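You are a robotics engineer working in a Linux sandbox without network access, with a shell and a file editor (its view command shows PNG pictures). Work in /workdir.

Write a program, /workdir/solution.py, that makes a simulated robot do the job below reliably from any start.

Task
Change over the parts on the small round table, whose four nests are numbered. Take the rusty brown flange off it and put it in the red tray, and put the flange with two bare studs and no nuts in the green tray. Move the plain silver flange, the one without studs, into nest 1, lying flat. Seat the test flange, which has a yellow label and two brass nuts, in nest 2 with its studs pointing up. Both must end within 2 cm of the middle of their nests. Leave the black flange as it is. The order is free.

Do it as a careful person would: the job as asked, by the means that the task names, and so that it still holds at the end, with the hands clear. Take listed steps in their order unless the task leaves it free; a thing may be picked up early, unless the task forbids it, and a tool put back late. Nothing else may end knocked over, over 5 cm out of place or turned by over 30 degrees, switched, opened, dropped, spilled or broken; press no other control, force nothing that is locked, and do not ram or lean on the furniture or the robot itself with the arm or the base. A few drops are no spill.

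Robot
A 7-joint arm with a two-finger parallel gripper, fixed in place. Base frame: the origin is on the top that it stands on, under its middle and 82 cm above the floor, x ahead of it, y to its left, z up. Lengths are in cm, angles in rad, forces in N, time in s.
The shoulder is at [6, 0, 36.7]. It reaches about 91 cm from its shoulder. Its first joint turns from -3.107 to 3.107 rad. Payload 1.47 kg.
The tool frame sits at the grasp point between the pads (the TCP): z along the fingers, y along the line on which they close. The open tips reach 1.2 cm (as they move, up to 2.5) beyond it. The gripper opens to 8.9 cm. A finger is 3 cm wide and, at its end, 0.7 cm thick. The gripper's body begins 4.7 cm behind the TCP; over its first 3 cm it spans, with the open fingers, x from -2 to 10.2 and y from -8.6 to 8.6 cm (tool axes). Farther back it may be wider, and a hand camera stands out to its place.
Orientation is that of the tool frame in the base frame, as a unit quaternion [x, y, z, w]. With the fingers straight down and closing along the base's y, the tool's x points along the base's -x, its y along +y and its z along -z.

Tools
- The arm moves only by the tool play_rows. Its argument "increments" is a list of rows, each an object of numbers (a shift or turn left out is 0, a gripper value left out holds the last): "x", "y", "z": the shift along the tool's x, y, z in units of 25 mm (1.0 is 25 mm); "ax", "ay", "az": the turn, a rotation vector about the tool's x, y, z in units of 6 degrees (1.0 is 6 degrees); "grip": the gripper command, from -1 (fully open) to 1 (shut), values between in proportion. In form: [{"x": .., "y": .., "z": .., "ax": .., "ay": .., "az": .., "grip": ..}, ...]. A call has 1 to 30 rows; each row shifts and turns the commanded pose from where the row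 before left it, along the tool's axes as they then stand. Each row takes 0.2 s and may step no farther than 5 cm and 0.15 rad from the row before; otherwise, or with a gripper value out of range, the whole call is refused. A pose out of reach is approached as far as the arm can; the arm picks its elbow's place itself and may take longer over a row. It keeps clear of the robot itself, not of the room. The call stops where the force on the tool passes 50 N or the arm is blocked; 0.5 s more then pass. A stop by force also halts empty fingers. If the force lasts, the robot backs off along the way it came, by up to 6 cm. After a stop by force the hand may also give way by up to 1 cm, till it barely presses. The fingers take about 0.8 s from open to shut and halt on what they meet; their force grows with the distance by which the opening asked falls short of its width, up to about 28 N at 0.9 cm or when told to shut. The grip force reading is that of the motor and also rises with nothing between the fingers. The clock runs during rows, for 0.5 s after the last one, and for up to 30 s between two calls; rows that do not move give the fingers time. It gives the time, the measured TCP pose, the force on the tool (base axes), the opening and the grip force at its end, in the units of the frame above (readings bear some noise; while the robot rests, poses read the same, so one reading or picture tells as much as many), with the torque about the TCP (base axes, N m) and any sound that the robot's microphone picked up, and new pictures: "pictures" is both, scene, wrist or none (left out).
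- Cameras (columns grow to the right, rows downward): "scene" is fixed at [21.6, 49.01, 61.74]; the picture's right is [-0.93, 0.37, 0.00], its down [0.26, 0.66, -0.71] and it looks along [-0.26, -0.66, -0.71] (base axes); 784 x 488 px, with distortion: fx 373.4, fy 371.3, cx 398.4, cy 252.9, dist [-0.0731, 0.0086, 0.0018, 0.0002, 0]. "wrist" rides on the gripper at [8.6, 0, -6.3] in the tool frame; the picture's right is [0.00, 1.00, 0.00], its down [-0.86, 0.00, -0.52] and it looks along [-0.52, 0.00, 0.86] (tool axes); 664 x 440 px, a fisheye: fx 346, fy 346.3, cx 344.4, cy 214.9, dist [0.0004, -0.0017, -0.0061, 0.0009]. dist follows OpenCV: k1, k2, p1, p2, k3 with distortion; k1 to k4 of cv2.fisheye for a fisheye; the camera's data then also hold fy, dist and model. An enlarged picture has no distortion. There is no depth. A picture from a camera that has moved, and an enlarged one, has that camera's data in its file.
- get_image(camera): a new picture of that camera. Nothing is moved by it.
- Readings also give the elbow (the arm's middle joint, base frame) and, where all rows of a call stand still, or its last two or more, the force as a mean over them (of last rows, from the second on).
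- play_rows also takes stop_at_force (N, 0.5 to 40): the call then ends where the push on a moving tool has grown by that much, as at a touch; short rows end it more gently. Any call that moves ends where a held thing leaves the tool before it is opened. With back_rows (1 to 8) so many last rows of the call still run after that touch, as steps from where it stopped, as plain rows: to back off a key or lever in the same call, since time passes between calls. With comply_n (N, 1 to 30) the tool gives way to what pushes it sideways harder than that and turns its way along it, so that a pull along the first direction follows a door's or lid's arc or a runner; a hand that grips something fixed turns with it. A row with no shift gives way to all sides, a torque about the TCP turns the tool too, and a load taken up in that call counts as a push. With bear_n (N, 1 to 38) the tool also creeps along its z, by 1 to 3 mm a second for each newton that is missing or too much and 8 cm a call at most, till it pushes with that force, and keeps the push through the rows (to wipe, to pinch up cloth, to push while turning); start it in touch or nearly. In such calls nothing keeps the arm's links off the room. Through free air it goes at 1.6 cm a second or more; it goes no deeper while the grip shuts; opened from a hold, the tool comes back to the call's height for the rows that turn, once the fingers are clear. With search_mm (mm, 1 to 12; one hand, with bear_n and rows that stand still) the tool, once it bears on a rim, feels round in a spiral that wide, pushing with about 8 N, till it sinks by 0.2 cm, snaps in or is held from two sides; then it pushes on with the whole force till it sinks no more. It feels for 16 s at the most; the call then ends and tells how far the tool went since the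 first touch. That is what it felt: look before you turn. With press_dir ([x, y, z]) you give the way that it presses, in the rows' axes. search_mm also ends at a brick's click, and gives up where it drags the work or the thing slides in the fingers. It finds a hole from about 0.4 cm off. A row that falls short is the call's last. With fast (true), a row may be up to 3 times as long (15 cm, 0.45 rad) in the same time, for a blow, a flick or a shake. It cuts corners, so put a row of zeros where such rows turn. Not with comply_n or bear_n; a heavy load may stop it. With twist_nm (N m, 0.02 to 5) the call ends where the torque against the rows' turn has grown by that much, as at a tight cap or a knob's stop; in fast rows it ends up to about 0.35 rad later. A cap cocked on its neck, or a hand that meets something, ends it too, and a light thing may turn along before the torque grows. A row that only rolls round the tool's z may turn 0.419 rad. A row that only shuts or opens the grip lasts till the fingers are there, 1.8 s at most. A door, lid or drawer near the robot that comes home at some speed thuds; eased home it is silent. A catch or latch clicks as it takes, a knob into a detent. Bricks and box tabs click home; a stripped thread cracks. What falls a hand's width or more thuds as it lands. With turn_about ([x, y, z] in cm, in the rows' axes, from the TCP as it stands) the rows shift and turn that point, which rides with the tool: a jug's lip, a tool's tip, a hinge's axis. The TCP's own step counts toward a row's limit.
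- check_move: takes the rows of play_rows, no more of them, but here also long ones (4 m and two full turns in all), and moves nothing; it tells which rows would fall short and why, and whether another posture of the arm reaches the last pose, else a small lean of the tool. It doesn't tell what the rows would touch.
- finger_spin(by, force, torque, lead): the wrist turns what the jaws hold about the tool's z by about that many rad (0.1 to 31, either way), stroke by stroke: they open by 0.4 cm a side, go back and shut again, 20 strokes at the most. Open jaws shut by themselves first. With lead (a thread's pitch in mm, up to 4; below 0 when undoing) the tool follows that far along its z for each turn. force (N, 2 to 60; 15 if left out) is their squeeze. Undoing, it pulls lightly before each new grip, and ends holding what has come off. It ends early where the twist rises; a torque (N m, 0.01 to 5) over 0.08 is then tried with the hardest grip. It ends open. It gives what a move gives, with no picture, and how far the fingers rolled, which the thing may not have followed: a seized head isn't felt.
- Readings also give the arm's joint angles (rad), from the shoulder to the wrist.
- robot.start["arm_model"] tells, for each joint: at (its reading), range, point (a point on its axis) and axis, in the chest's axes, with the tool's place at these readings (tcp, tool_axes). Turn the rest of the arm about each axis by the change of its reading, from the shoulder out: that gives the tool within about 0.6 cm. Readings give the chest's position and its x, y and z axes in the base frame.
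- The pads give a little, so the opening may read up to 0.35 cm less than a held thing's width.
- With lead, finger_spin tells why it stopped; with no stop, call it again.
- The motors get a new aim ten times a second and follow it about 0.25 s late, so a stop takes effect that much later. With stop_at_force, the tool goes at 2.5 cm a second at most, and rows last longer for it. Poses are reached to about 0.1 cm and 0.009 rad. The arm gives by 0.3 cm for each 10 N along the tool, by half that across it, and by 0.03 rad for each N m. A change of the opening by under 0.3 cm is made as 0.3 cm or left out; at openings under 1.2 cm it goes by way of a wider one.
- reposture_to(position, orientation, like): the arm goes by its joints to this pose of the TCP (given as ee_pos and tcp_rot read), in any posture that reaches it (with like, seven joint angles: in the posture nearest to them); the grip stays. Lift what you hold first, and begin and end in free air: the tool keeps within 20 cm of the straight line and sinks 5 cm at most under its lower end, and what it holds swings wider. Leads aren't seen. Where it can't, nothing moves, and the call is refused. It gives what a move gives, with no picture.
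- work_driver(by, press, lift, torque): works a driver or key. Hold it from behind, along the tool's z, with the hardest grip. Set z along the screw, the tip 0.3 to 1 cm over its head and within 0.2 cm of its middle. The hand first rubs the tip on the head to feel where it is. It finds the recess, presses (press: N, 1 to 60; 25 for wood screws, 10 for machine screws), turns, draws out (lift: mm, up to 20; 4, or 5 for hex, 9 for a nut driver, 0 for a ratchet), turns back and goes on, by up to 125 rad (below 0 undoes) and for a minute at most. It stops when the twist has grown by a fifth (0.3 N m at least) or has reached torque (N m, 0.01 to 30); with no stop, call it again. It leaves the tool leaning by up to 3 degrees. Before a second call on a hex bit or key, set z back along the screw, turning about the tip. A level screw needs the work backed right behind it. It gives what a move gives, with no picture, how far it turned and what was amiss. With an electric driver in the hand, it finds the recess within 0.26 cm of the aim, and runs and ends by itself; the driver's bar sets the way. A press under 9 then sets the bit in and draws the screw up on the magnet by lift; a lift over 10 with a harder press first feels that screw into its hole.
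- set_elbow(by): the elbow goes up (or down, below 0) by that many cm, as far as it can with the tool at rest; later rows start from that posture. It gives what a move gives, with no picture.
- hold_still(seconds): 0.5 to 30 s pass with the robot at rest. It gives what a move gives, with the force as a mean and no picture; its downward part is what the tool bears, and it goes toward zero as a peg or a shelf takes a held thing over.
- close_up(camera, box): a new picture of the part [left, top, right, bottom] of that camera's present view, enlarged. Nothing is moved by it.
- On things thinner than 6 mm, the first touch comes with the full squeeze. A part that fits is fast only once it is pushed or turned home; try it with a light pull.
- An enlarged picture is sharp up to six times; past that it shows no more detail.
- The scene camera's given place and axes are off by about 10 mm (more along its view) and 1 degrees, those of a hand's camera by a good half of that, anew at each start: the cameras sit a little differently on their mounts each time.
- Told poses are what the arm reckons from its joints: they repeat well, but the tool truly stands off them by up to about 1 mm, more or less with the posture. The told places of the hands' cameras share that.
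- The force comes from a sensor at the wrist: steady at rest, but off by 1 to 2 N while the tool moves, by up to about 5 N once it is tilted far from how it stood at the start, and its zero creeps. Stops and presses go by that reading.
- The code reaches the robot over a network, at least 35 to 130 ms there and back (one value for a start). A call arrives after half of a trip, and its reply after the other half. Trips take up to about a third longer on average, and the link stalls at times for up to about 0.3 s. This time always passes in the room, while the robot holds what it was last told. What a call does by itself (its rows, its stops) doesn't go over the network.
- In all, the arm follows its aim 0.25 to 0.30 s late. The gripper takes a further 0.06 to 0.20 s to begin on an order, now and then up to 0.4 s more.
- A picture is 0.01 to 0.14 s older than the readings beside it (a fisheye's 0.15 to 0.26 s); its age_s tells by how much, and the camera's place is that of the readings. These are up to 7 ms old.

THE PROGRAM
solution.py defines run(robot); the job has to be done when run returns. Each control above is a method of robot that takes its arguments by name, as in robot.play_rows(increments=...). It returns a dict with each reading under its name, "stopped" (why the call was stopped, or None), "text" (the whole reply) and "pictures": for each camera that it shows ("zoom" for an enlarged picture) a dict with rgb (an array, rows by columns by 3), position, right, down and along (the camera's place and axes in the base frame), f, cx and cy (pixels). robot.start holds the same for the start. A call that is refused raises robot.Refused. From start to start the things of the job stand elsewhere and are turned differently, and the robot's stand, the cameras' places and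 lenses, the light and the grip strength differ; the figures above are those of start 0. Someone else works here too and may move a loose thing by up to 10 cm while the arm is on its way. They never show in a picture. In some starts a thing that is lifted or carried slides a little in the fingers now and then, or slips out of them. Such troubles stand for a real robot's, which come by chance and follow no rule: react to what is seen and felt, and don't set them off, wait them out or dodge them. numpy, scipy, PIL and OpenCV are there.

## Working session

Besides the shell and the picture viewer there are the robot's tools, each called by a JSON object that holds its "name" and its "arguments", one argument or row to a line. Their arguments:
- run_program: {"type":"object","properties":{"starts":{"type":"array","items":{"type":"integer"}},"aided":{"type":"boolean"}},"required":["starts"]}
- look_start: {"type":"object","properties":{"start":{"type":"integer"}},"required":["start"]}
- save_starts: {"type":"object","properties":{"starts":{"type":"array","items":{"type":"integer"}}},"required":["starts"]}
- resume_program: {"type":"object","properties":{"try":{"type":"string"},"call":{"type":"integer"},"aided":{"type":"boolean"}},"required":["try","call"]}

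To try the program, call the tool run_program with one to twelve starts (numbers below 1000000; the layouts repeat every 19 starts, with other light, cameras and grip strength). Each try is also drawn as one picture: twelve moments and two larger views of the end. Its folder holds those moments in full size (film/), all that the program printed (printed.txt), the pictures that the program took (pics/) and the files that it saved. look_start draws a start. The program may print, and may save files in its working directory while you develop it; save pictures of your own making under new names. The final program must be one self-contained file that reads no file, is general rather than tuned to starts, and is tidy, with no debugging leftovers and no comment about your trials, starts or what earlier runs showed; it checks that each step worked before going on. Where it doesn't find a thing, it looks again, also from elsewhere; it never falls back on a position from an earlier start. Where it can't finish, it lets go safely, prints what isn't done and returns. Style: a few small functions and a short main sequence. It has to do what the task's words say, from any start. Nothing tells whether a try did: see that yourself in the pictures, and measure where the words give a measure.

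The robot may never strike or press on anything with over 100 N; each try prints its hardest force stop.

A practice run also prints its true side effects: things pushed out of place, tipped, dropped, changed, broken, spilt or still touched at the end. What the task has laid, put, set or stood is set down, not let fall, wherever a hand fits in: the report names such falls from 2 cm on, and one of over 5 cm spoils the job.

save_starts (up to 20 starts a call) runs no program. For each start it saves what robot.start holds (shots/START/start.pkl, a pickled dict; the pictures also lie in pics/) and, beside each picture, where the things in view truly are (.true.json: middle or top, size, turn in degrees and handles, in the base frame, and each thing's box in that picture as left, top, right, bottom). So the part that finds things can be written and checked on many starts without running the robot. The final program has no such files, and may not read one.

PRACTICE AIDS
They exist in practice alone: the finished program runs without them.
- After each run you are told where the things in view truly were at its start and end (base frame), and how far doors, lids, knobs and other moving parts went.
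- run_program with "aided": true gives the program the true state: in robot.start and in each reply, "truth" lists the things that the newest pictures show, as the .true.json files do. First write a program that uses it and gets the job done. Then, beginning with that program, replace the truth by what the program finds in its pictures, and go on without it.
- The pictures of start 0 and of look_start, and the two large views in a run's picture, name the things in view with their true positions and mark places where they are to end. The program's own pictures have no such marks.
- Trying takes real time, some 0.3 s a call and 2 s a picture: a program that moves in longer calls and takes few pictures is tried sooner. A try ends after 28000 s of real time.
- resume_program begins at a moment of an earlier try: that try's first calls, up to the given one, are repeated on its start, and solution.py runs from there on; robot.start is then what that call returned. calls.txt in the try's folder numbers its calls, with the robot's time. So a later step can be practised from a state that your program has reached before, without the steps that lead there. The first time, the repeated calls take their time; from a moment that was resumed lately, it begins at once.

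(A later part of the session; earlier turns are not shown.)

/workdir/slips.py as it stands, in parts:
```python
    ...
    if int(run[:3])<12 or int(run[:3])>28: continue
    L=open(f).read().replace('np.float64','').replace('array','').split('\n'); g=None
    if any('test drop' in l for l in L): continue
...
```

{"name": "run_program", "arguments": {
  "starts": [330,300,301,303,304,306,307,308,309,310,315,318]
}}

```text
start 330: the program ran to its end; ended at 572 s after 238 calls; force stops 0; side effects: none; picture: runs/037_start330/film.png
truly, at the start (base frame, cm): rusty flange middle [31.3, 13.2, 7.1], turned -41.0 degrees; zinc-plated flange middle [41.5, 30.3, 7.1], turned 180.0 degrees; round table nest one top [28.7, 17.5, 6.8], turned -90.0 degrees; bare studded flange middle [44.5, 8.4, 8.7], turned -97.0 degrees; green tray top [3.4, 55.8, 0.3], turned -86.0 degrees; studded test flange middle [5.3, 25.5, 1.7], turned -90.0 degrees; round table nest two top [41.5, 4.7, 6.8], turned 0.0 degrees; blackened flange middle [54.3, 17.5, 7.1], turned 90.0 degrees; small round table middle [41.5, 17.5, 6.2], turned to 0.0 degrees (shut 0.0, open 360.0); grey tray middle [50.0, 54.0, 2.0], turned -90.0 degrees
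truly, at the end (base frame, cm): zinc-plated flange middle [28.7, 17.6, 7.1], turned -91.0 degrees; round table nest one top [28.7, 17.5, 6.8], turned -90.0 degrees; bare studded flange middle [3.3, 53.9, 2.1], turned -60.0 degrees; green tray top [3.4, 55.8, 0.3], turned -86.0 degrees; studded test flange middle [41.7, 4.8, 8.5], turned 178.0 degrees; round table nest two top [41.5, 4.7, 6.8], turned 0.0 degrees; blackened flange middle [54.3, 17.5, 7.1], turned 90.0 degrees; brass nut middle [46.3, 4.6, 7.8], turned 178.0 degrees; brass nut middle [37.1, 5.0, 7.8], turned 178.0 degrees; small round table middle [41.5, 17.5, 6.2], turned to -0.0 degrees (shut 0.0, open 360.0); round table power switch middle [23.1, -4.8, 5.2], turned to 0.0 degrees (shut 0.0, open 90.0); scale pan middle [54.2, -20.0, 4.9], slid to -0.0 (shut 0.0, open 0.8)
truly, parts that move: small round table turns from 0 (shut) to 360 (open) degrees: 0 at the start, 0 to 0 on the way, -0 at the end; round table power switch turns from 0 (shut) to 90 (open) degrees: 0 at the start, 0 to 0 on the way, 0 at the end; round table index button slides from 0 (shut) to 4 (open) mm: -0 at the start, -0 to -0 on the way, -0 at the end; scale power button slides from 0 (shut) to 4 (open) mm: -0 at the start, -0 to -0 on the way, -0 at the end; scale pan slides from 0 (shut) to 8 (open) mm: -0 at the start, -0 to -0 on the way, -0 at the end; scale tare button slides from 0 (shut) to 4 (open) mm: -0 at the start, -0 to -0 on the way, -0 at the end; gauge plunger slides from 0 (shut) to 70 (open) mm: 0 at the start, 0 to 0 on the way, 0 at the end
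   63 Trouble: the bare-studded flange is no longer where it was
  247 ! stopped in row 6: the held thing left the tool; the commanded pose is now the measured one [] [35.81, 15.21, 12.06] [0.2, -0.3, -0.1] [0.621, 0.031, -0.147, 2.735
  247 Trouble: the flange slipped out
  572 All four flanges are in place.

start 300: the program ran to its end; ended at 483 s after 224 calls; force stops 0; side effects: none; picture: runs/037_start300/film.png
truly, at the start (base frame, cm): rusty flange middle [47.5, -28.7, 7.1], turned 180.0 degrees; red scrap tray top [32.7, -3.7, 0.3], turned -107.0 degrees; zinc-plated flange middle [60.3, -41.5, 7.1], turned 90.0 degrees; round table nest one top [47.5, -28.7, 6.8], turned 180.0 degrees; bare studded flange middle [34.7, -41.2, 8.5], turned -90.0 degrees; green tray top [66.3, -10.1, 0.3], turned 104.0 degrees; studded test flange middle [90.3, -2.6, 1.7], turned 180.0 degrees; round table nest two top [34.7, -41.5, 6.8], turned -90.0 degrees; blackened flange middle [47.5, -54.3, 7.1], turned 0.0 degrees; small round table middle [47.5, -41.5, 6.2], turned to -0.0 degrees (shut 0.0, open 360.0); round table power switch middle [25.2, -23.1, 5.2], turned to 0.0 degrees (shut 0.0, open 90.0); round table index button middle [19.1, -23.1, 4.5], slid to -0.0 (shut 0.0, open 0.4); scale power button middle [7.8, -43.6, 4.1], slid to -0.0 (shut 0.0, open 0.4); stud middle [7.5, -31.1, 2.0], turned -177.0 degrees; steel cup middle [7.0, -31.0, 2.5], turned 180.0 degrees; stud middle [7.0, -31.7, 1.1], turned 85.0 degrees
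truly, at the end (base frame, cm): rusty flange middle [29.5, -6.8, 0.7], turned -180.0 degrees; red scrap tray top [32.7, -3.7, 0.3], turned -107.0 degrees; zinc-plated flange middle [47.6, -28.8, 7.1], turned 180.0 degrees; round table nest one top [47.5, -28.7, 6.8], turned 180.0 degrees; bare studded flange middle [67.0, -12.0, 2.1], turned 0.0 degrees; green tray top [66.3, -10.1, 0.3], turned 104.0 degrees; studded test flange middle [34.8, -41.7, 8.5], turned 91.0 degrees; round table nest two top [34.7, -41.5, 6.8], turned -90.0 degrees; blackened flange middle [47.5, -54.3, 7.1], turned 0.0 degrees; brass nut middle [34.7, -37.1, 7.8], turned 91.0 degrees; brass nut middle [34.8, -46.3, 7.8], turned 91.0 degrees; round table power switch middle [25.2, -23.1, 5.2], turned to 0.0 degrees (shut 0.0, open 90.0); round table index button middle [19.1, -23.1, 4.5], slid to -0.0 (shut 0.0, open 0.4); small round table middle [47.5, -41.5, 6.2], turned to -0.0 degrees (shut 0.0, open 360.0); scale power button middle [7.8, -43.6, 4.1], slid to -0.0 (shut 0.0, open 0.4); stud middle [7.5, -31.1, 2.0], turned -177.0 degrees
truly, parts that move: small round table turns from 0 (shut) to 360 (open) degrees: -0 at the start, -0 to -0 on the way, -0 at the end; round table power switch turns from 0 (shut) to 90 (open) degrees: 0 at the start, 0 to 0 on the way, 0 at the end; round table index button slides from 0 (shut) to 4 (open) mm: -0 at the start, -0 to -0 on the way, -0 at the end; scale power button slides from 0 (shut) to 4 (open) mm: -0 at the start, -0 to -0 on the way, -0 at the end; scale pan slides from 0 (shut) to 8 (open) mm: -0 at the start, -0 to -0 on the way, -0 at the end; scale tare button slides from 0 (shut) to 4 (open) mm: -0 at the start, -0 to -0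 on the way, -0 at the end
  483 All four flanges are in place.

start 301: the program ran to its end; ended at 641 s after 281 calls; force stops 1, the hardest at 50 N; side effects: none; picture: runs/037_start301/film.png
truly, at the start (base frame, cm): rusty flange middle [66.5, -30.2, 7.3], turned 26.0 degrees; red scrap tray top [35.9, -2.9, 0.3], turned -87.0 degrees; zinc-plated flange middle [77.9, -37.7, 7.1], turned 89.0 degrees; round table nest one top [67.5, -28.7, 6.8], turned 180.0 degrees; bare studded flange middle [54.8, -41.2, 8.5], turned -90.0 degrees; green tray top [92.4, -18.8, 0.3], turned 175.0 degrees; studded test flange middle [83.5, 5.2, 1.7], turned 180.0 degrees; round table nest two top [54.7, -41.5, 6.8], turned -90.0 degrees; blackened flange middle [71.2, -51.9, 7.1], turned 56.0 degrees; round table power switch middle [45.2, -23.1, 5.2], turned to 0.0 degrees (shut 0.0, open 90.0); round table index button middle [39.1, -23.1, 4.5], slid to -0.0 (shut 0.0, open 0.4); stud middle [27.5, -31.1, 2.0], turned -177.0 degrees; stud middle [27.0, -28.8, 1.1], turned 85.0 degrees; stud middle [26.1, -30.0, 2.1], turned -2.0 degrees; steel cup middle [27.0, -31.0, 2.5], turned 180.0 degrees; red scrap tray middle [35.9, -2.9, 4.5], turned -87.0 degrees
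truly, at the end (base frame, cm): rusty flange middle [35.8, -2.9, 0.7], turned -30.0 degrees; red scrap tray top [35.9, -2.9, 0.3], turned -87.0 degrees; zinc-plated flange middle [67.6, -28.8, 7.1], turned 180.0 degrees; round table nest one top [67.5, -28.7, 6.8], turned 180.0 degrees; bare studded flange middle [86.5, -18.3, 2.1], turned 0.0 degrees; green tray top [92.5, -18.9, 0.3], turned 176.0 degrees; studded test flange middle [54.8, -41.6, 8.5], turned 90.0 degrees; round table nest two top [54.7, -41.5, 6.8], turned -90.0 degrees; blackened flange middle [71.2, -51.9, 7.1], turned 56.0 degrees; round table index button middle [39.1, -23.1, 4.5], slid to -0.0 (shut 0.0, open 0.4); round table power switch middle [45.2, -23.1, 5.2], turned to 0.0 degrees (shut 0.0, open 90.0); brass nut middle [54.8, -37.0, 7.8], turned 90.0 degrees; stud middle [27.5, -31.1, 2.0], turned -177.0 degrees; stud middle [26.1, -30.0, 2.1], turned -2.0 degrees; steel cup middle [27.0, -31.0, 2.5], turned 180.0 degrees; stud middle [27.0, -28.8, 1.1], turned 85.0 degrees
truly, parts that move: round table power switch turns from 0 (shut) to 90 (open) degrees: 0 at the start, 0 to 0 on the way, 0 at the end; round table index button slides from 0 (shut) to 4 (open) mm: -0 at the start, -0 to -0 on the way, -0 at the end; small round table turns from 0 (shut) to 360 (open) degrees: 0 at the start, 0 to 0 on the way, -0 at the end; scale power button slides from 0 (shut) to 4 (open) mm: -0 at the start, -0 to -0 on the way, -0 at the end; scale pan slides from 0 (shut) to 8 (open) mm: -0 at the start, -0 to -0 on the way, -0 at the end; scale tare button slides from 0 (shut) to 4 (open) mm: -0 at the start, -0 to -0 on the way, -0 at the end; gauge plunger slides from 0 (shut) to 70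 (open) mm: 0 at the start, 0 to 0 on the way, 0 at the end
   67 ! stopped in row 7: the held thing left the tool; the commanded pose is now the measured one [] [64.62, -41.6, 10.93] [0.0, 0.0, 0.0] [-0.565, 1.035, -0.072, 1.143,
   67 Trouble: the flange slipped out
  116 ! stopped in row 16: the force on the tool passed its limit at 50 N (the readings are from after the stop); the commanded pose is now the measured one [] [67.4, -41
  118 Trouble: stopped in row 16: the force on the tool passed its limit at 50 N (the readings are from after the stop); the commanded pose is now the measured one
  166 ! stopped in row 6: the held thing left the tool; the commanded pose is now the measured one [] [62.11, -22.36, 12.53] [0.3, -0.2, 0.0] [-0.468, 0.654, 0.098, 1.763
  166 Trouble: the flange slipped out
  275 ! stopped in row 7: the held thing left the tool; the commanded pose is now the measured one [] [60.57, -17.6, 12.36] [0.1, 0.3, -0.1] [-0.695, 0.654, 0.433, 1.82, 
  275 Trouble: the flange slipped out
  518 ! stopped in row 4: the held thing left the tool; the commanded pose is now the measured one [] [83.88, 2.96, 12.96] [0.5, 0.8, 0.1] [-0.164, 1.147, 0.375, 1.023, -
  518 Trouble: the flange slipped out
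  641 All four flanges are in place.

start 303: the program ran to its end; ended at 692 s after 308 calls; force stops 0; side effects: none; picture: runs/037_start303/film.png
truly, at the start (base frame, cm): rusty flange middle [32.0, 6.4, 7.1], turned 105.0 degrees; red scrap tray top [-0.7, -38.9, 0.3], turned -102.0 degrees; zinc-plated flange middle [41.5, 15.3, 7.1], turned 180.0 degrees; round table nest one top [28.7, 2.5, 6.8], turned -90.0 degrees; bare studded flange middle [45.7, -7.3, 8.5], turned 115.0 degrees; green tray top [21.8, 36.7, 0.3], turned -91.0 degrees; studded test flange middle [-0.5, 38.5, 1.7], turned -90.0 degrees; round table nest two top [41.5, -10.3, 6.8], turned 0.0 degrees; blackened flange middle [54.3, 2.5, 7.1], turned 90.0 degrees; small round table middle [41.5, 2.5, 6.2], turned to -0.0 degrees (shut 0.0, open 360.0)
truly, at the end (base frame, cm): rusty flange middle [-1.1, -40.8, 0.7], turned 90.0 degrees; red scrap tray top [-0.7, -38.9, 0.3], turned -102.0 degrees; zinc-plated flange middle [28.8, 2.6, 7.1], turned -90.0 degrees; round table nest one top [28.7, 2.5, 6.8], turned -90.0 degrees; bare studded flange middle [21.7, 35.0, 2.1], turned -91.0 degrees; green tray top [21.8, 36.7, 0.3], turned -91.0 degrees; studded test flange middle [41.7, -10.2, 8.5], turned 179.0 degrees; round table nest two top [41.5, -10.3, 6.8], turned 0.0 degrees; blackened flange middle [54.3, 2.5, 7.1], turned 90.0 degrees; brass nut middle [46.3, -10.3, 7.8], turned 179.0 degrees; brass nut middle [37.1, -10.2, 7.8], turned 179.0 degrees; small round table middle [41.5, 2.5, 6.2], turned to 0.0 degrees (shut 0.0, open 360.0); round table power switch middle [23.1, -19.8, 5.2], turned to 0.0 degrees (shut 0.0, open 90.0); scale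 pan middle [54.2, -35.0, 4.9], slid to -0.0 (shut 0.0, open 0.8); round table index button middle [23.1, -25.9, 4.5], slid to -0.0 (shut 0.0, open 0.4)
truly, parts that move: small round table turns from 0 (shut) to 360 (open) degrees: -0 at the start, -0 to -0 on the way, 0 at the end; round table power switch turns from 0 (shut) to 90 (open) degrees: 0 at the start, 0 to 0 on the way, 0 at the end; round table index button slides from 0 (shut) to 4 (open) mm: -0 at the start, -0 to -0 on the way, -0 at the end; scale power button slides from 0 (shut) to 4 (open) mm: -0 at the start, -0 to -0 on the way, -0 at the end; scale pan slides from 0 (shut) to 8 (open) mm: -0 at the start, -0 to -0 on the way, -0 at the end; scale tare button slides from 0 (shut) to 4 (open) mm: -0 at the start, -0 to -0 on the way, -0 at the end; gauge plunger slides from 0 (shut) to 70 (open) mm: 0 at the start, 0 to 0 on the way, 0 at the end
  124 ! stopped in row 5: the held thing left the tool; the commanded pose is now the measured one [] [39.87, 13.42, 12.14] [0.2, -0.5, 0.2] [0.496, 0.103, -0.115, 2.639,
  124 Trouble: the flange slipped out
  368 ! stopped in row 4: the held thing left the tool; the commanded pose is now the measured one [] [40.42, -8.98, 12.79] [0.8, 0.1, -0.1] [0.089, 0.065, -0.333, 2.662,
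  368 Trouble: the flange slipped out
  692 All four flanges are in place.

start 304: the program ran to its end; ended at 467 s after 208 calls; force stops 0; side effects: none; picture: runs/037_start304/film.png
truly, at the start (base frame, cm): rusty flange middle [30.9, -2.6, 7.4], turned -126.0 degrees; red scrap tray top [6.0, -34.2, 0.3], turned 104.0 degrees; zinc-plated flange middle [41.5, 10.3, 7.1], turned 180.0 degrees; round table nest one top [28.7, -2.5, 6.8], turned -90.0 degrees; bare studded flange middle [44.7, -11.2, 8.8], turned 116.0 degrees; green tray top [20.8, 23.4, 0.3], turned -88.0 degrees; studded test flange middle [-6.1, 31.6, 1.7], turned -90.0 degrees; round table nest two top [41.5, -15.3, 6.8], turned 0.0 degrees; blackened flange middle [54.3, -2.5, 7.1], turned 90.0 degrees; scale power button middle [43.6, -42.2, 4.1], slid to -0.0 (shut 0.0, open 0.4); scale pan middle [54.2, -40.0, 4.9], slid to -0.0 (shut 0.0, open 0.8); counting scale middle [50.7, -40.0, 1.8], turned -90.0 degrees; scale tare button middle [43.6, -46.8, 4.1], slid to -0.0 (shut 0.0, open 0.4); gauge plunger middle [50.3, -61.5, 20.7], slid to 0.0 (shut 0.0, open 7.0); round table power switch middle [23.1, -24.8, 5.2], turned to 0.0 degrees (shut 0.0, open 90.0); round table index button middle [23.1, -30.9, 4.5], slid to -0.0 (shut 0.0, open 0.4)
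truly, at the end (base frame, cm): rusty flange middle [5.1, -30.4, 0.7], turned 120.0 degrees; red scrap tray top [6.0, -34.2, 0.3], turned 104.0 degrees; zinc-plated flange middle [28.9, -2.6, 7.1], turned 90.0 degrees; round table nest one top [28.7, -2.5, 6.8], turned -90.0 degrees; bare studded flange middle [20.8, 27.6, 2.1], turned -150.0 degrees; green tray top [20.8, 23.4, 0.3], turned -88.0 degrees; studded test flange middle [41.7, -15.2, 8.5], turned -180.0 degrees; round table nest two top [41.5, -15.3, 6.8], turned 0.0 degrees; blackened flange middle [54.3, -2.5, 7.1], turned 90.0 degrees; brass nut middle [46.3, -15.2, 7.8], turned -180.0 degrees; brass nut middle [37.1, -15.2, 7.8], turned -180.0 degrees; small round table middle [41.5, -2.5, 6.2], turned to 0.0 degrees (shut 0.0, open 360.0); round table power switch middle [23.1, -24.8, 5.2], turned to 0.0 degrees (shut 0.0, open 90.0); round table index button middle [23.1, -30.9, 4.5], slid to -0.0 (shut 0.0, open 0.4); scale pan middle [54.2, -40.0, 4.9], slid to -0.0 (shut 0.0, open 0.8)
truly, parts that move: scale power button slides from 0 (shut) to 4 (open) mm: -0 at the start, -0 to -0 on the way, -0 at the end; scale pan slides from 0 (shut) to 8 (open) mm: -0 at the start, -0 to -0 on the way, -0 at the end; scale tare button slides from 0 (shut) to 4 (open) mm: -0 at the start, -0 to -0 on the way, -0 at the end; gauge plunger slides from 0 (shut) to 70 (open) mm: 0 at the start, 0 to 0 on the way, 0 at the end; round table power switch turns from 0 (shut) to 90 (open) degrees: 0 at the start, 0 to 0 on the way, 0 at the end; round table index button slides from 0 (shut) to 4 (open) mm: -0 at the start, -0 to -0 on the way, -0 at the end; small round table turns from 0 (shut) to 360 (open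) degrees: -0 at the start, -0 to -0 on the way, 0 at the end
  467 All four flanges are in place.

start 306: the program ran to its end; ended at 620 s after 276 calls; force stops 0; side effects: none; picture: runs/037_start306/film.png
truly, at the start (base frame, cm): rusty flange middle [31.1, -2.8, 7.4], turned 20.0 degrees; red scrap tray top [0.5, -35.6, 0.3], turned -94.0 degrees; zinc-plated flange middle [41.5, 10.3, 7.1], turned 180.0 degrees; round table nest one top [28.7, -2.5, 6.8], turned -90.0 degrees; bare studded flange middle [42.1, -17.9, 8.9], turned 131.0 degrees; green tray top [24.6, 21.1, 0.3], turned -8.0 degrees; studded test flange middle [3.8, 27.1, 1.7], turned -90.0 degrees; round table nest two top [41.5, -15.3, 6.8], turned 0.0 degrees; blackened flange middle [54.3, -2.5, 7.1], turned 90.0 degrees; small round table middle [41.5, -2.5, 6.2], turned to 0.0 degrees (shut 0.0, open 360.0); round table power switch middle [23.1, -24.8, 5.2], turned to 0.0 degrees (shut 0.0, open 90.0); green tray middle [24.6, 21.1, 2.0], turned -8.0 degrees; round table index button middle [23.1, -30.9, 4.5], slid to -0.0 (shut 0.0, open 0.4)
truly, at the end (base frame, cm): rusty flange middle [0.4, -37.7, 0.7], turned -90.0 degrees; red scrap tray top [0.5, -35.6, 0.3], turned -94.0 degrees; zinc-plated flange middle [28.8, -2.5, 7.1], turned 91.0 degrees; round table nest one top [28.7, -2.5, 6.8], turned -90.0 degrees; bare studded flange middle [22.9, 21.3, 2.1], turned -180.0 degrees; green tray top [24.6, 21.1, 0.3], turned -8.0 degrees; studded test flange middle [41.7, -15.3, 8.5], turned 180.0 degrees; round table nest two top [41.5, -15.3, 6.8], turned 0.0 degrees; blackened flange middle [54.3, -2.5, 7.1], turned 90.0 degrees; brass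 nut middle [46.3, -15.3, 7.8], turned 180.0 degrees; brass nut middle [37.1, -15.3, 7.8], turned 180.0 degrees; small round table middle [41.5, -2.5, 6.2], turned to 0.0 degrees (shut 0.0, open 360.0); round table power switch middle [23.1, -24.8, 5.2], turned to 0.0 degrees (shut 0.0, open 90.0); round table index button middle [23.1, -30.9, 4.5], slid to -0.0 (shut 0.0, open 0.4); scale pan middle [54.2, -40.0, 4.9], slid to -0.0 (shut 0.0, open 0.8)
truly, parts that move: small round table turns from 0 (shut) to 360 (open) degrees: 0 at the start, 0 to 0 on the way, 0 at the end; round table power switch turns from 0 (shut) to 90 (open) degrees: 0 at the start, 0 to 0 on the way, 0 at the end; round table index button slides from 0 (shut) to 4 (open) mm: -0 at the start, -0 to -0 on the way, -0 at the end; scale power button slides from 0 (shut) to 4 (open) mm: -0 at the start, -0 to -0 on the way, -0 at the end; scale pan slides from 0 (shut) to 8 (open) mm: -0 at the start, -0 to -0 on the way, -0 at the end; scale tare button slides from 0 (shut) to 4 (open) mm: -0 at the start, -0 to -0 on the way, -0 at the end; gauge plunger slides from 0 (shut) to 70 (open) mm: 0 at the start, 0 to 0 on the way, 0 at the end
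   56 Trouble: the bare-studded flange is no longer where it was
   96 ! stopped in row 3: the held thing left the tool; the commanded pose is now the measured one [] [43.54, -16.44, 10.25] [-0.2, -0.5, 0.2] [-0.6, 0.257, 0.11, 2.553, 
   96 Trouble: the flange slipped out
  260 ! stopped in row 6: the held thing left the tool; the commanded pose is now the measured one [] [38.79, -2.47, 10.61] [0.1, -1.0, 0.3] [0.187, 0.084, -0.248, 2.737,
  260 Trouble: the flange slipped out
  500 ! stopped in row 27: the held thing left the tool; the commanded pose is now the measured one [] [42.43, -15.62, 13.28] [0.2, -0.2, 0.3] [-0.066, 0.155, -0.326, 2.5
  500 Trouble: the flange slipped out
  620 All four flanges are in place.

start 307: the program ran to its end; ended at 596 s after 256 calls; force stops 0; side effects: none; picture: runs/037_start307/film.png
truly, at the start (base frame, cm): rusty flange middle [28.4, 19.0, 7.4], turned -18.0 degrees; red scrap tray top [7.1, -30.6, 0.3], turned -162.0 degrees; zinc-plated flange middle [38.1, 32.6, 7.1], turned 180.0 degrees; round table nest one top [28.7, 17.5, 6.8], turned -90.0 degrees; bare studded flange middle [42.0, 3.9, 8.7], turned -77.0 degrees; green tray top [23.9, 39.9, 0.3], turned -82.0 degrees; studded test flange middle [0.1, 41.2, 1.7], turned -90.0 degrees; round table nest two top [41.5, 4.7, 6.8], turned 0.0 degrees; blackened flange middle [54.3, 17.5, 7.1], turned 90.0 degrees; green tray middle [23.9, 39.9, 2.0], turned -82.0 degrees; brass nut middle [0.1, 36.6, 1.0], turned -90.0 degrees; brass nut middle [0.1, 45.8, 1.0], turned -90.0 degrees; small round table middle [41.5, 17.5, 6.2], turned to -0.0 degrees (shut 0.0, open 360.0)
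truly, at the end (base frame, cm): rusty flange middle [3.1, -31.8, 0.7], turned -90.0 degrees; red scrap tray top [7.1, -30.6, 0.3], turned -162.0 degrees; zinc-plated flange middle [28.7, 17.6, 7.1], turned -90.0 degrees; round table nest one top [28.7, 17.5, 6.8], turned -90.0 degrees; bare studded flange middle [23.9, 40.2, 2.1], turned -90.0 degrees; green tray top [23.9, 39.9, 0.3], turned -82.0 degrees; studded test flange middle [41.6, 4.8, 8.5], turned 180.0 degrees; round table nest two top [41.5, 4.7, 6.8], turned 0.0 degrees; blackened flange middle [54.3, 17.5, 7.1], turned 90.0 degrees; brass nut middle [46.2, 4.7, 7.8], turned 180.0 degrees; brass nut middle [37.0, 4.8, 7.8], turned 180.0 degrees; small round table middle [41.5, 17.5, 6.2], turned to -0.0 degrees (shut 0.0, open 360.0); round table power switch middle [23.1, -4.8, 5.2], turned to 0.0 degrees (shut 0.0, open 90.0); scale pan middle [54.2, -20.0, 4.9], slid to -0.0 (shut 0.0, open 0.8)
truly, parts that move: small round table turns from 0 (shut) to 360 (open) degrees: -0 at the start, -0 to -0 on the way, -0 at the end; round table power switch turns from 0 (shut) to 90 (open) degrees: 0 at the start, 0 to 0 on the way, 0 at the end; round table index button slides from 0 (shut) to 4 (open) mm: -0 at the start, -0 to -0 on the way, -0 at the end; scale power button slides from 0 (shut) to 4 (open) mm: -0 at the start, -0 to -0 on the way, -0 at the end; scale pan slides from 0 (shut) to 8 (open) mm: -0 at the start, -0 to -0 on the way, -0 at the end; scale tare button slides from 0 (shut) to 4 (open) mm: -0 at the start, -0 to -0 on the way, -0 at the end; gauge plunger slides from 0 (shut) to 70 (open) mm: 0 at the start, 0 to 0 on the way, 0 at the end
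  120 Trouble: the bare-studded flange is no longer where it was
  596 All four flanges are in place.

start 308: the program ran to its end; ended at 437 s after 182 calls; force stops 0; side effects: none; picture: runs/037_start308/film.png
truly, at the start (base frame, cm): rusty flange middle [32.2, 1.5, 7.1], turned 158.0 degrees; red scrap tray top [2.8, -37.7, 0.3], turned -165.0 degrees; zinc-plated flange middle [38.3, 12.3, 7.1], turned 180.0 degrees; round table nest one top [28.7, -2.5, 6.8], turned -90.0 degrees; bare studded flange middle [44.5, -12.1, 8.7], turned 90.0 degrees; green tray top [27.4, 37.8, 0.3], turned -83.0 degrees; studded test flange middle [7.6, 36.4, 1.7], turned -90.0 degrees; round table nest two top [41.5, -15.3, 6.8], turned 0.0 degrees; blackened flange middle [54.3, -2.5, 7.1], turned 90.0 degrees; small round table middle [41.5, -2.5, 6.2], turned to -0.0 degrees (shut 0.0, open 360.0); grey tray middle [50.0, 34.0, 2.0], turned -90.0 degrees; green tray middle [27.4, 37.8, 2.0], turned -83.0 degrees
truly, at the end (base frame, cm): rusty flange middle [4.2, -35.4, 0.7], turned 90.0 degrees; red scrap tray top [2.8, -37.7, 0.3], turned -165.0 degrees; zinc-plated flange middle [28.8, -2.4, 7.1], turned 90.0 degrees; round table nest one top [28.7, -2.5, 6.8], turned -90.0 degrees; bare studded flange middle [27.5, 40.0, 2.1], turned -180.0 degrees; green tray top [27.4, 37.8, 0.3], turned -83.0 degrees; studded test flange middle [41.7, -15.3, 8.5], turned 180.0 degrees; round table nest two top [41.5, -15.3, 6.8], turned 0.0 degrees; blackened flange middle [54.3, -2.5, 7.1], turned 90.0 degrees; brass nut middle [46.3, -15.3, 7.8], turned 180.0 degrees; brass nut middle [37.1, -15.2, 7.8], turned 180.0 degrees; small round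 table middle [41.5, -2.5, 6.2], turned to -0.0 degrees (shut 0.0, open 360.0); round table power switch middle [23.1, -24.8, 5.2], turned to 0.0 degrees (shut 0.0, open 90.0); round table index button middle [23.1, -30.9, 4.5], slid to -0.0 (shut 0.0, open 0.4); scale pan middle [54.2, -40.0, 4.9], slid to -0.0 (shut 0.0, open 0.8)
truly, parts that move: small round table turns from 0 (shut) to 360 (open) degrees: -0 at the start, -0 to -0 on the way, -0 at the end; round table power switch turns from 0 (shut) to 90 (open) degrees: 0 at the start, 0 to 0 on the way, 0 at the end; round table index button slides from 0 (shut) to 4 (open) mm: -0 at the start, -0 to -0 on the way, -0 at the end; scale power button slides from 0 (shut) to 4 (open) mm: -0 at the start, -0 to -0 on the way, -0 at the end; scale pan slides from 0 (shut) to 8 (open) mm: -0 at the start, -0 to -0 on the way, -0 at the end; scale tare button slides from 0 (shut) to 4 (open) mm: -0 at the start, -0 to -0 on the way, -0 at the end
   61 Trouble: the bare-studded flange is no longer where it was
  437 All four flanges are in place.

start 309: the program ran to its end; ended at 484 s after 207 calls; force stops 0; side effects: none; picture: runs/037_start309/film.png
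truly, at the start (base frame, cm): rusty flange middle [30.7, 14.4, 7.1], turned -122.0 degrees; zinc-plated flange middle [38.2, 32.4, 7.1], turned 180.0 degrees; round table nest one top [28.7, 17.5, 6.8], turned -90.0 degrees; bare studded flange middle [37.3, 1.7, 8.5], turned -179.0 degrees; green tray top [25.7, 48.1, 0.3], turned 84.0 degrees; studded test flange middle [8.2, 41.8, 1.7], turned -90.0 degrees; round table nest two top [41.5, 4.7, 6.8], turned 0.0 degrees; blackened flange middle [54.3, 17.5, 7.1], turned 90.0 degrees; small round table middle [41.5, 17.5, 6.2], turned to -0.0 degrees (shut 0.0, open 360.0); round table power switch middle [23.1, -4.8, 5.2], turned to 0.0 degrees (shut 0.0, open 90.0); green tray middle [25.7, 48.1, 2.0], turned 84.0 degrees; grey tray middle [50.0, 54.0, 2.0], turned -90.0 degrees
truly, at the end (base frame, cm): rusty flange middle [4.9, -30.5, 0.7], turned 90.0 degrees; zinc-plated flange middle [28.8, 17.6, 7.1], turned -90.0 degrees; round table nest one top [28.7, 17.5, 6.8], turned -90.0 degrees; bare studded flange middle [25.7, 46.2, 2.1], turned -120.0 degrees; green tray top [25.7, 48.1, 0.3], turned 84.0 degrees; studded test flange middle [41.7, 4.8, 8.5], turned 178.0 degrees; round table nest two top [41.5, 4.7, 6.8], turned 0.0 degrees; blackened flange middle [54.3, 17.5, 7.1], turned 90.0 degrees; brass nut middle [46.3, 4.6, 7.8], turned 178.0 degrees; brass nut middle [37.1, 5.0, 7.8], turned 178.0 degrees; small round table middle [41.5, 17.5, 6.2], turned to -0.0 degrees (shut 0.0, open 360.0); round table power switch middle [23.1, -4.8, 5.2], turned to 0.0 degrees (shut 0.0, open 90.0); scale pan middle [54.2, -20.0, 4.9], slid to -0.0 (shut 0.0, open 0.8)
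truly, parts that move: small round table turns from 0 (shut) to 360 (open) degrees: -0 at the start, -0 to -0 on the way, -0 at the end; round table power switch turns from 0 (shut) to 90 (open) degrees: 0 at the start, 0 to 0 on the way, 0 at the end; round table index button slides from 0 (shut) to 4 (open) mm: -0 at the start, -0 to -0 on the way, -0 at the end; scale power button slides from 0 (shut) to 4 (open) mm: -0 at the start, -0 to -0 on the way, -0 at the end; scale pan slides from 0 (shut) to 8 (open) mm: -0 at the start, -0 to -0 on the way, -0 at the end; gauge plunger slides from 0 (shut) to 70 (open) mm: 0 at the start, 0 to 0 on the way, 0 at the end; scale tare button slides from 0 (shut) to 4 (open) mm: -0 at the start, -0 to -0 on the way, -0 at the end
  484 All four flanges are in place.

start 310: the program ran to its end; ended at 575 s after 256 calls; force stops 0; side effects: none; picture: runs/037_start310/film.png
truly, at the start (base frame, cm): rusty flange middle [28.7, 17.5, 7.1], turned -90.0 degrees; zinc-plated flange middle [41.5, 30.3, 7.1], turned 180.0 degrees; round table nest one top [28.7, 17.5, 6.8], turned -90.0 degrees; bare studded flange middle [44.9, 7.6, 8.5], turned 69.0 degrees; green tray top [22.8, 42.3, 0.3], turned 93.0 degrees; studded test flange middle [0.1, 33.0, 1.7], turned -90.0 degrees; round table nest two top [41.5, 4.7, 6.8], turned 0.0 degrees; blackened flange middle [54.3, 17.5, 7.1], turned 90.0 degrees; small round table middle [41.5, 17.5, 6.2], turned to -0.0 degrees (shut 0.0, open 360.0); round table power switch middle [23.1, -4.8, 5.2], turned to 0.0 degrees (shut 0.0, open 90.0); round table index button middle [23.1, -10.9, 4.5], slid to -0.0 (shut 0.0, open 0.4); green tray middle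 [22.8, 42.3, 2.0], turned 93.0 degrees
truly, at the end (base frame, cm): rusty flange middle [4.7, -36.1, 0.7], turned 90.0 degrees; zinc-plated flange middle [28.8, 17.5, 7.1], turned -90.0 degrees; round table nest one top [28.7, 17.5, 6.8], turned -90.0 degrees; bare studded flange middle [22.8, 40.5, 2.1], turned 90.0 degrees; green tray top [22.8, 42.3, 0.3], turned 93.0 degrees; studded test flange middle [41.6, 4.8, 8.5], turned 180.0 degrees; round table nest two top [41.5, 4.7, 6.8], turned 0.0 degrees; blackened flange middle [54.3, 17.5, 7.1], turned 90.0 degrees; brass nut middle [46.2, 4.8, 7.8], turned 180.0 degrees; brass nut middle [37.0, 4.8, 7.8], turned 180.0 degrees; small round table middle [41.5, 17.5, 6.2], turned to 0.0 degrees (shut 0.0, open 360.0); round table power switch middle [23.1, -4.8, 5.2], turned to 0.0 degrees (shut 0.0, open 90.0); scale pan middle [54.2, -20.0, 4.9], slid to -0.0 (shut 0.0, open 0.8)
truly, parts that move: small round table turns from 0 (shut) to 360 (open) degrees: -0 at the start, -0 to -0 on the way, 0 at the end; round table power switch turns from 0 (shut) to 90 (open) degrees: 0 at the start, 0 to 0 on the way, 0 at the end; round table index button slides from 0 (shut) to 4 (open) mm: -0 at the start, -0 to -0 on the way, -0 at the end; scale power button slides from 0 (shut) to 4 (open) mm: -0 at the start, -0 to -0 on the way, -0 at the end; scale pan slides from 0 (shut) to 8 (open) mm: -0 at the start, -0 to -0 on the way, -0 at the end; scale tare button slides from 0 (shut) to 4 (open) mm: -0 at the start, -0 to -0 on the way, -0 at the end; gauge plunger slides from 0 (shut) to 70 (open) mm: 0 at the start, 0 to 0 on the way, 0 at the end
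  324 ! stopped in row 10: the held thing left the tool; the commanded pose is now the measured one [] [33.14, 21.74, 12.47] [-0.5, 0.0, -0.4] [0.705, 0.051, -0.03, 2.693
  324 Trouble: the flange slipped out
  440 ! stopped in row 3: the held thing left the tool; the commanded pose is now the measured one [] [3.2, 33.36, 12.17] [-0.5, 0.1, -0.2] [0.644, 0.051, 0.986, 2.738, -
  440 Trouble: the flange slipped out
  575 All four flanges are in place.

start 315: the program ran to its end; ended at 499 s after 208 calls; force stops 0; side effects: none; picture: runs/037_start315/film.png
truly, at the start (base frame, cm): rusty flange middle [31.7, 14.3, 7.1], turned 41.0 degrees; red scrap tray top [2.6, -35.4, 0.3], turned 105.0 degrees; zinc-plated flange middle [41.5, 30.3, 7.1], turned 180.0 degrees; round table nest one top [28.7, 17.5, 6.8], turned -90.0 degrees; bare studded flange middle [41.2, 4.7, 8.5], turned 0.0 degrees; green tray top [22.1, 45.0, 0.3], turned -85.0 degrees; studded test flange middle [0.4, 43.9, 1.7], turned -90.0 degrees; round table nest two top [41.5, 4.7, 6.8], turned 0.0 degrees; blackened flange middle [54.3, 17.5, 7.1], turned 90.0 degrees; small round table middle [41.5, 17.5, 6.2], turned to -0.0 degrees (shut 0.0, open 360.0); green tray middle [22.1, 45.0, 2.0], turned -85.0 degrees; grey tray middle [50.0, 54.0, 2.0], turned -90.0 degrees
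truly, at the end (base frame, cm): rusty flange middle [3.1, -37.4, 0.7], turned -90.0 degrees; red scrap tray top [2.6, -35.4, 0.3], turned 105.0 degrees; zinc-plated flange middle [28.8, 17.7, 7.1], turned -90.0 degrees; round table nest one top [28.7, 17.5, 6.8], turned -90.0 degrees; bare studded flange middle [22.2, 43.2, 2.1], turned 90.0 degrees; green tray top [22.1, 45.0, 0.3], turned -85.0 degrees; studded test flange middle [41.6, 4.8, 8.5], turned 179.0 degrees; round table nest two top [41.5, 4.7, 6.8], turned 0.0 degrees; blackened flange middle [54.3, 17.5, 7.1], turned 90.0 degrees; brass nut middle [46.2, 4.7, 7.8], turned 179.0 degrees; brass nut middle [37.0, 4.9, 7.8], turned 179.0 degrees; small round table middle [41.5, 17.5, 6.2], turned to 0.0 degrees (shut 0.0, open 360.0); round table power switch middle [23.1, -4.8, 5.2], turned to 0.0 degrees (shut 0.0, open 90.0)
truly, parts that move: small round table turns from 0 (shut) to 360 (open) degrees: -0 at the start, -0 to -0 on the way, 0 at the end; round table power switch turns from 0 (shut) to 90 (open) degrees: 0 at the start, 0 to 0 on the way, 0 at the end; round table index button slides from 0 (shut) to 4 (open) mm: -0 at the start, -0 to -0 on the way, -0 at the end; scale power button slides from 0 (shut) to 4 (open) mm: -0 at the start, -0 to -0 on the way, -0 at the end; scale pan slides from 0 (shut) to 8 (open) mm: -0 at the start, -0 to -0 on the way, -0 at the end; gauge plunger slides from 0 (shut) to 70 (open) mm: 0 at the start, 0 to 0 on the way, 0 at the end; scale tare button slides from 0 (shut) to 4 (open) mm: -0 at the start, -0 to -0 on the way, -0 at the end
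  499 All four flanges are in place.

start 318: the program ran to its end; ended at 589 s after 251 calls; force stops 0; side effects: none; picture: runs/037_start318/film.png
truly, at the start (base frame, cm): rusty flange middle [31.3, 4.1, 7.1], turned 139.0 degrees; red scrap tray top [4.2, -38.4, 0.3], turned -92.0 degrees; zinc-plated flange middle [38.2, 22.3, 7.1], turned 180.0 degrees; round table nest one top [28.7, 7.5, 6.8], turned -90.0 degrees; bare studded flange middle [42.2, -6.0, 8.7], turned 98.0 degrees; green tray top [21.3, 21.3, 0.3], turned -95.0 degrees; studded test flange middle [0.7, 37.1, 1.7], turned -90.0 degrees; round table nest two top [41.5, -5.3, 6.8], turned 0.0 degrees; blackened flange middle [51.9, 11.1, 7.1], turned 110.0 degrees; small round table middle [41.5, 7.5, 6.2], turned to 0.0 degrees (shut 0.0, open 360.0); green tray middle [21.3, 21.3, 2.0], turned -95.0 degrees
truly, at the end (base frame, cm): rusty flange middle [4.3, -34.4, 0.7], turned 90.0 degrees; red scrap tray top [4.2, -38.4, 0.3], turned -92.0 degrees; zinc-plated flange middle [28.9, 7.6, 7.1], turned 90.0 degrees; round table nest one top [28.7, 7.5, 6.8], turned -90.0 degrees; bare studded flange middle [19.5, 27.7, 2.1], turned -120.0 degrees; green tray top [21.3, 21.3, 0.3], turned -95.0 degrees; studded test flange middle [41.7, -5.3, 8.5], turned 178.0 degrees; round table nest two top [41.5, -5.3, 6.8], turned 0.0 degrees; blackened flange middle [51.9, 11.1, 7.1], turned 110.0 degrees; brass nut middle [46.3, -5.5, 7.8], turned 178.0 degrees; brass nut middle [37.1, -5.1, 7.8], turned 178.0 degrees; small round table middle [41.5, 7.5, 6.2], turned to -0.0 degrees (shut 0.0, open 360.0); round table power switch middle [23.1, -14.8, 5.2],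 turned to 0.0 degrees (shut 0.0, open 90.0); scale pan middle [54.2, -30.0, 4.9], slid to -0.0 (shut 0.0, open 0.8)
truly, parts that move: small round table turns from 0 (shut) to 360 (open) degrees: 0 at the start, 0 to 0 on the way, -0 at the end; round table power switch turns from 0 (shut) to 90 (open) degrees: 0 at the start, 0 to 0 on the way, 0 at the end; round table index button slides from 0 (shut) to 4 (open) mm: -0 at the start, -0 to -0 on the way, -0 at the end; scale power button slides from 0 (shut) to 4 (open) mm: -0 at the start, -0 to -0 on the way, -0 at the end; scale pan slides from 0 (shut) to 8 (open) mm: -0 at the start, -0 to -0 on the way, -0 at the end; scale tare button slides from 0 (shut) to 4 (open) mm: -0 at the start, -0 to -0 on the way, -0 at the end; gauge plunger slides from 0 (shut) to 70 (open) mm: 0 at the start, 0 to 0 on the way, 0 at the end
  260 Trouble: the rusty flange is no longer where it was
  589 All four flanges are in place.
```

```bash
cd /workdir; python3 audit.py $(cd runs; ls -d 037_*); sed 's/np.float64//g; s/array//g; s/  */ /g' runs/037_start301/log.txt | awk '$1>=36 && $1<=150' | cut -c1-330 | grep -v "> find\|> check\|> lift"
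```

```text
037_start300 
037_start301 118 Trouble: stopped in row 16: the force on the tool passed its limit at 50 N (the readin
037_start303 
037_start304 
037_start306 
037_start307 
037_start308 
037_start309 
037_start310 
037_start315 
037_start318 
037_start330 
 37 pic 3 find<inspect_goal<transfer [84.89, -16.99, 32.1, -12.34, 29.84] elbow [31.98, -5.98, 49.9] J [-0.2, 0.9, 0.0, 0.9, -0.1, 0.8, 0.0]
 37 find [92.43, -18.69, 0.0, 175.18, 0.0]
 42 pic 4 find<transfer<change_over [54.57, -42.55, 22.39, -102.75, 0.11] elbow [25.42, -12.7, 55.42] J [-0.5, 0.7, -0.3, 1.3, 0.2, 1.1, 1.0]
 48 pic 5 find<transfer<change_over [56.18, -40.43, 22.41, 22.96, 0.36] elbow [22.92, -15.3, 55.8] J [-0.8, 0.7, 0.1, 1.4, -0.1, 1.1, -1.0]
 48 find [54.86, -41.08, 6.87, 90.3, 0.32]
 48 > pick ['bare-studded flange']
 48 grasp cost ((7.1), (1.9), ([ 54.9, -41.4, 8.8, -49.4, 8. , 0.1]))
 58 pic 6 pick<transfer<change_over [54.84, -41.2, 10.02, -89.74, 7.95] elbow [28.09, -11.99, 52.59] J [-0.4, 0.8, -0.3, 1.6, 0.2, 0.7, 0.8]
 62 closed [0.5, -0.3, 1.7] 7.08 [54.92, -41.4, 8.88]
 63 felt short 0.21 [54.88, -41.43, 9.48] [-0.3, 0.2, -2.6]
 65 felt short 0.13 [54.94, -41.32, 10.28] [-0.4, 0.0, -2.6]
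 65 > place ['bare-studded flange']
 65 pic 7 check_hold<target<lower<place [54.94, -41.32, 10.28, -89.74, 8.03] elbow [28.1, -11.99, 52.58] J [-0.4, 0.8, -0.3, 1.6, 0.2, 0.7, 0.8]
 65 check_hold ([-0.66, -0.04, 1.98, -179.51, 9.07], 7.08, [-0.4, 0.0, -2.6])
 67 ! stopped in row 7: the held thing left the tool; the commanded pose is now the measured one [] [64.62, -41.6, 10.93] [0.0, 0.0, 0.0] [-0.565, 1.035, -0.072, 1.143, 0.042, 0.806, 0.155]
 67 Trouble: the flange slipped out
 67 > let_go []
 82 pic 8 find<inspect_goal<transfer [84.41, -16.85, 32.09, -12.15, 29.71] elbow [31.51, -6.29, 50.61] J [-0.3, 0.9, 0.1, 0.9, -0.1, 0.8, 0.0]
 82 find [92.41, -18.73, 0.0, 175.27, 0.0]
 87 pic 9 find<transfer<change_over [63.41, -42.27, 22.28, -98.45, 5.06] elbow [28.41, -14.5, 49.92] J [-0.5, 0.9, -0.2, 1.0, 0.2, 1.2, 1.0]
 92 pic 10 find<transfer<change_over [64.78, -40.15, 22.27, 27.9, 5.27] elbow [26.79, -16.5, 50.1] J [-0.7, 0.9, 0.2, 1.0, -0.2, 1.2, -1.0]
 92 find [62.78, -41.03, 7.04, 122.66, 2.05]
 92 > pick ['bare-studded flange']
 92 grasp cost ((7.1), (1.7), ([ 62.6, -40.9, 8.8, 4.5, 8. , -0.8]))
 101 felt short 0.12 [62.39, -40.83, 10.0] [-0.3, 0.2, 0.0]
 101 pic 11 pick<transfer<change_over [62.39, -40.83, 10.0, -31.48, 8.02] elbow [27.69, -16.41, 48.91] J [-0.7, 1.0, 0.0, 1.3, 0.0, 0.8, -0.1]
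 104 closed [-0.3, -0.1, 0.1] 7.17 [62.57, -40.95, 8.91]
 107 > place ['bare-studded flange']
 107 pic 12 check_hold<target<lower<place [62.59, -40.95, 10.26, -31.44, 7.77] elbow [27.8, -16.31, 48.71] J [-0.6, 1.0, 0.0, 1.3, 0.0, 0.8, -0.1]
 107 check_hold ([-0.12, -0.11, 1.92, -153.63, 5.5], 7.17, [0.1, -0.1, -2.2])
 112 pic 13 check_hold<target<lower<place [57.63, -14.43, 6.35, -3.52, 5.81] elbow [26.0, -7.88, 57.31] J [-0.4, 0.6, 0.1, 2.1, -0.2, 0.4, -0.1]
 112 check_hold ([-0.12, -0.06, 1.92, -153.85, 5.96], 7.17, [0.1, -0.1, -2.4])
 116 ! stopped in row 16: the force on the tool passed its limit at 50 N (the readings are from after the stop); the commanded pose is now the measured one [] [67.4, -41.37, 8.85] [-0.3, -1.4, -0.2] [-0.586, 1.278, -0.01, 0.733, -0.005, 1.025, 0.012]
 118 Trouble: stopped in row 16: the force on the tool passed its limit at 50 N (the readings are from after the stop); the commanded pose is now the measured one
 118 > let_go []
 120 felt short 8.98 [62.59, -40.86, 8.98] [0.1, 0.0, -1.8]
 134 pic 14 find<inspect_goal<transfer [84.44, -16.97, 32.09, -12.5, 29.82] elbow [31.59, -6.3, 50.6] J [-0.3, 0.9, 0.1, 0.9, -0.1, 0.8, 0.0]
 134 find [92.43, -18.69, 0.0, 175.24, 0.0]
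 139 pic 15 find<transfer<change_over [62.56, -42.46, 22.29, -98.76, 0.11] elbow [29.0, -15.89, 46.9] J [-0.6, 1.0, -0.2, 0.8, 0.2, 1.3, 1.0]
 145 pic 16 find<transfer<change_over [63.9, -40.17, 22.35, 27.29, 0.16] elbow [28.21, -16.61, 47.49] J [-0.7, 1.0, 0.1, 0.8, -0.1, 1.3, -1.0]
 145 find [62.83, -40.85, 7.11, 126.76, 1.83]
 145 > pick ['bare-studded flange']
 145 grasp cost ((7.1), (1.3), ([ 62.6, -40.8, 8.8, 8.5, 8. , -0.6]))
```

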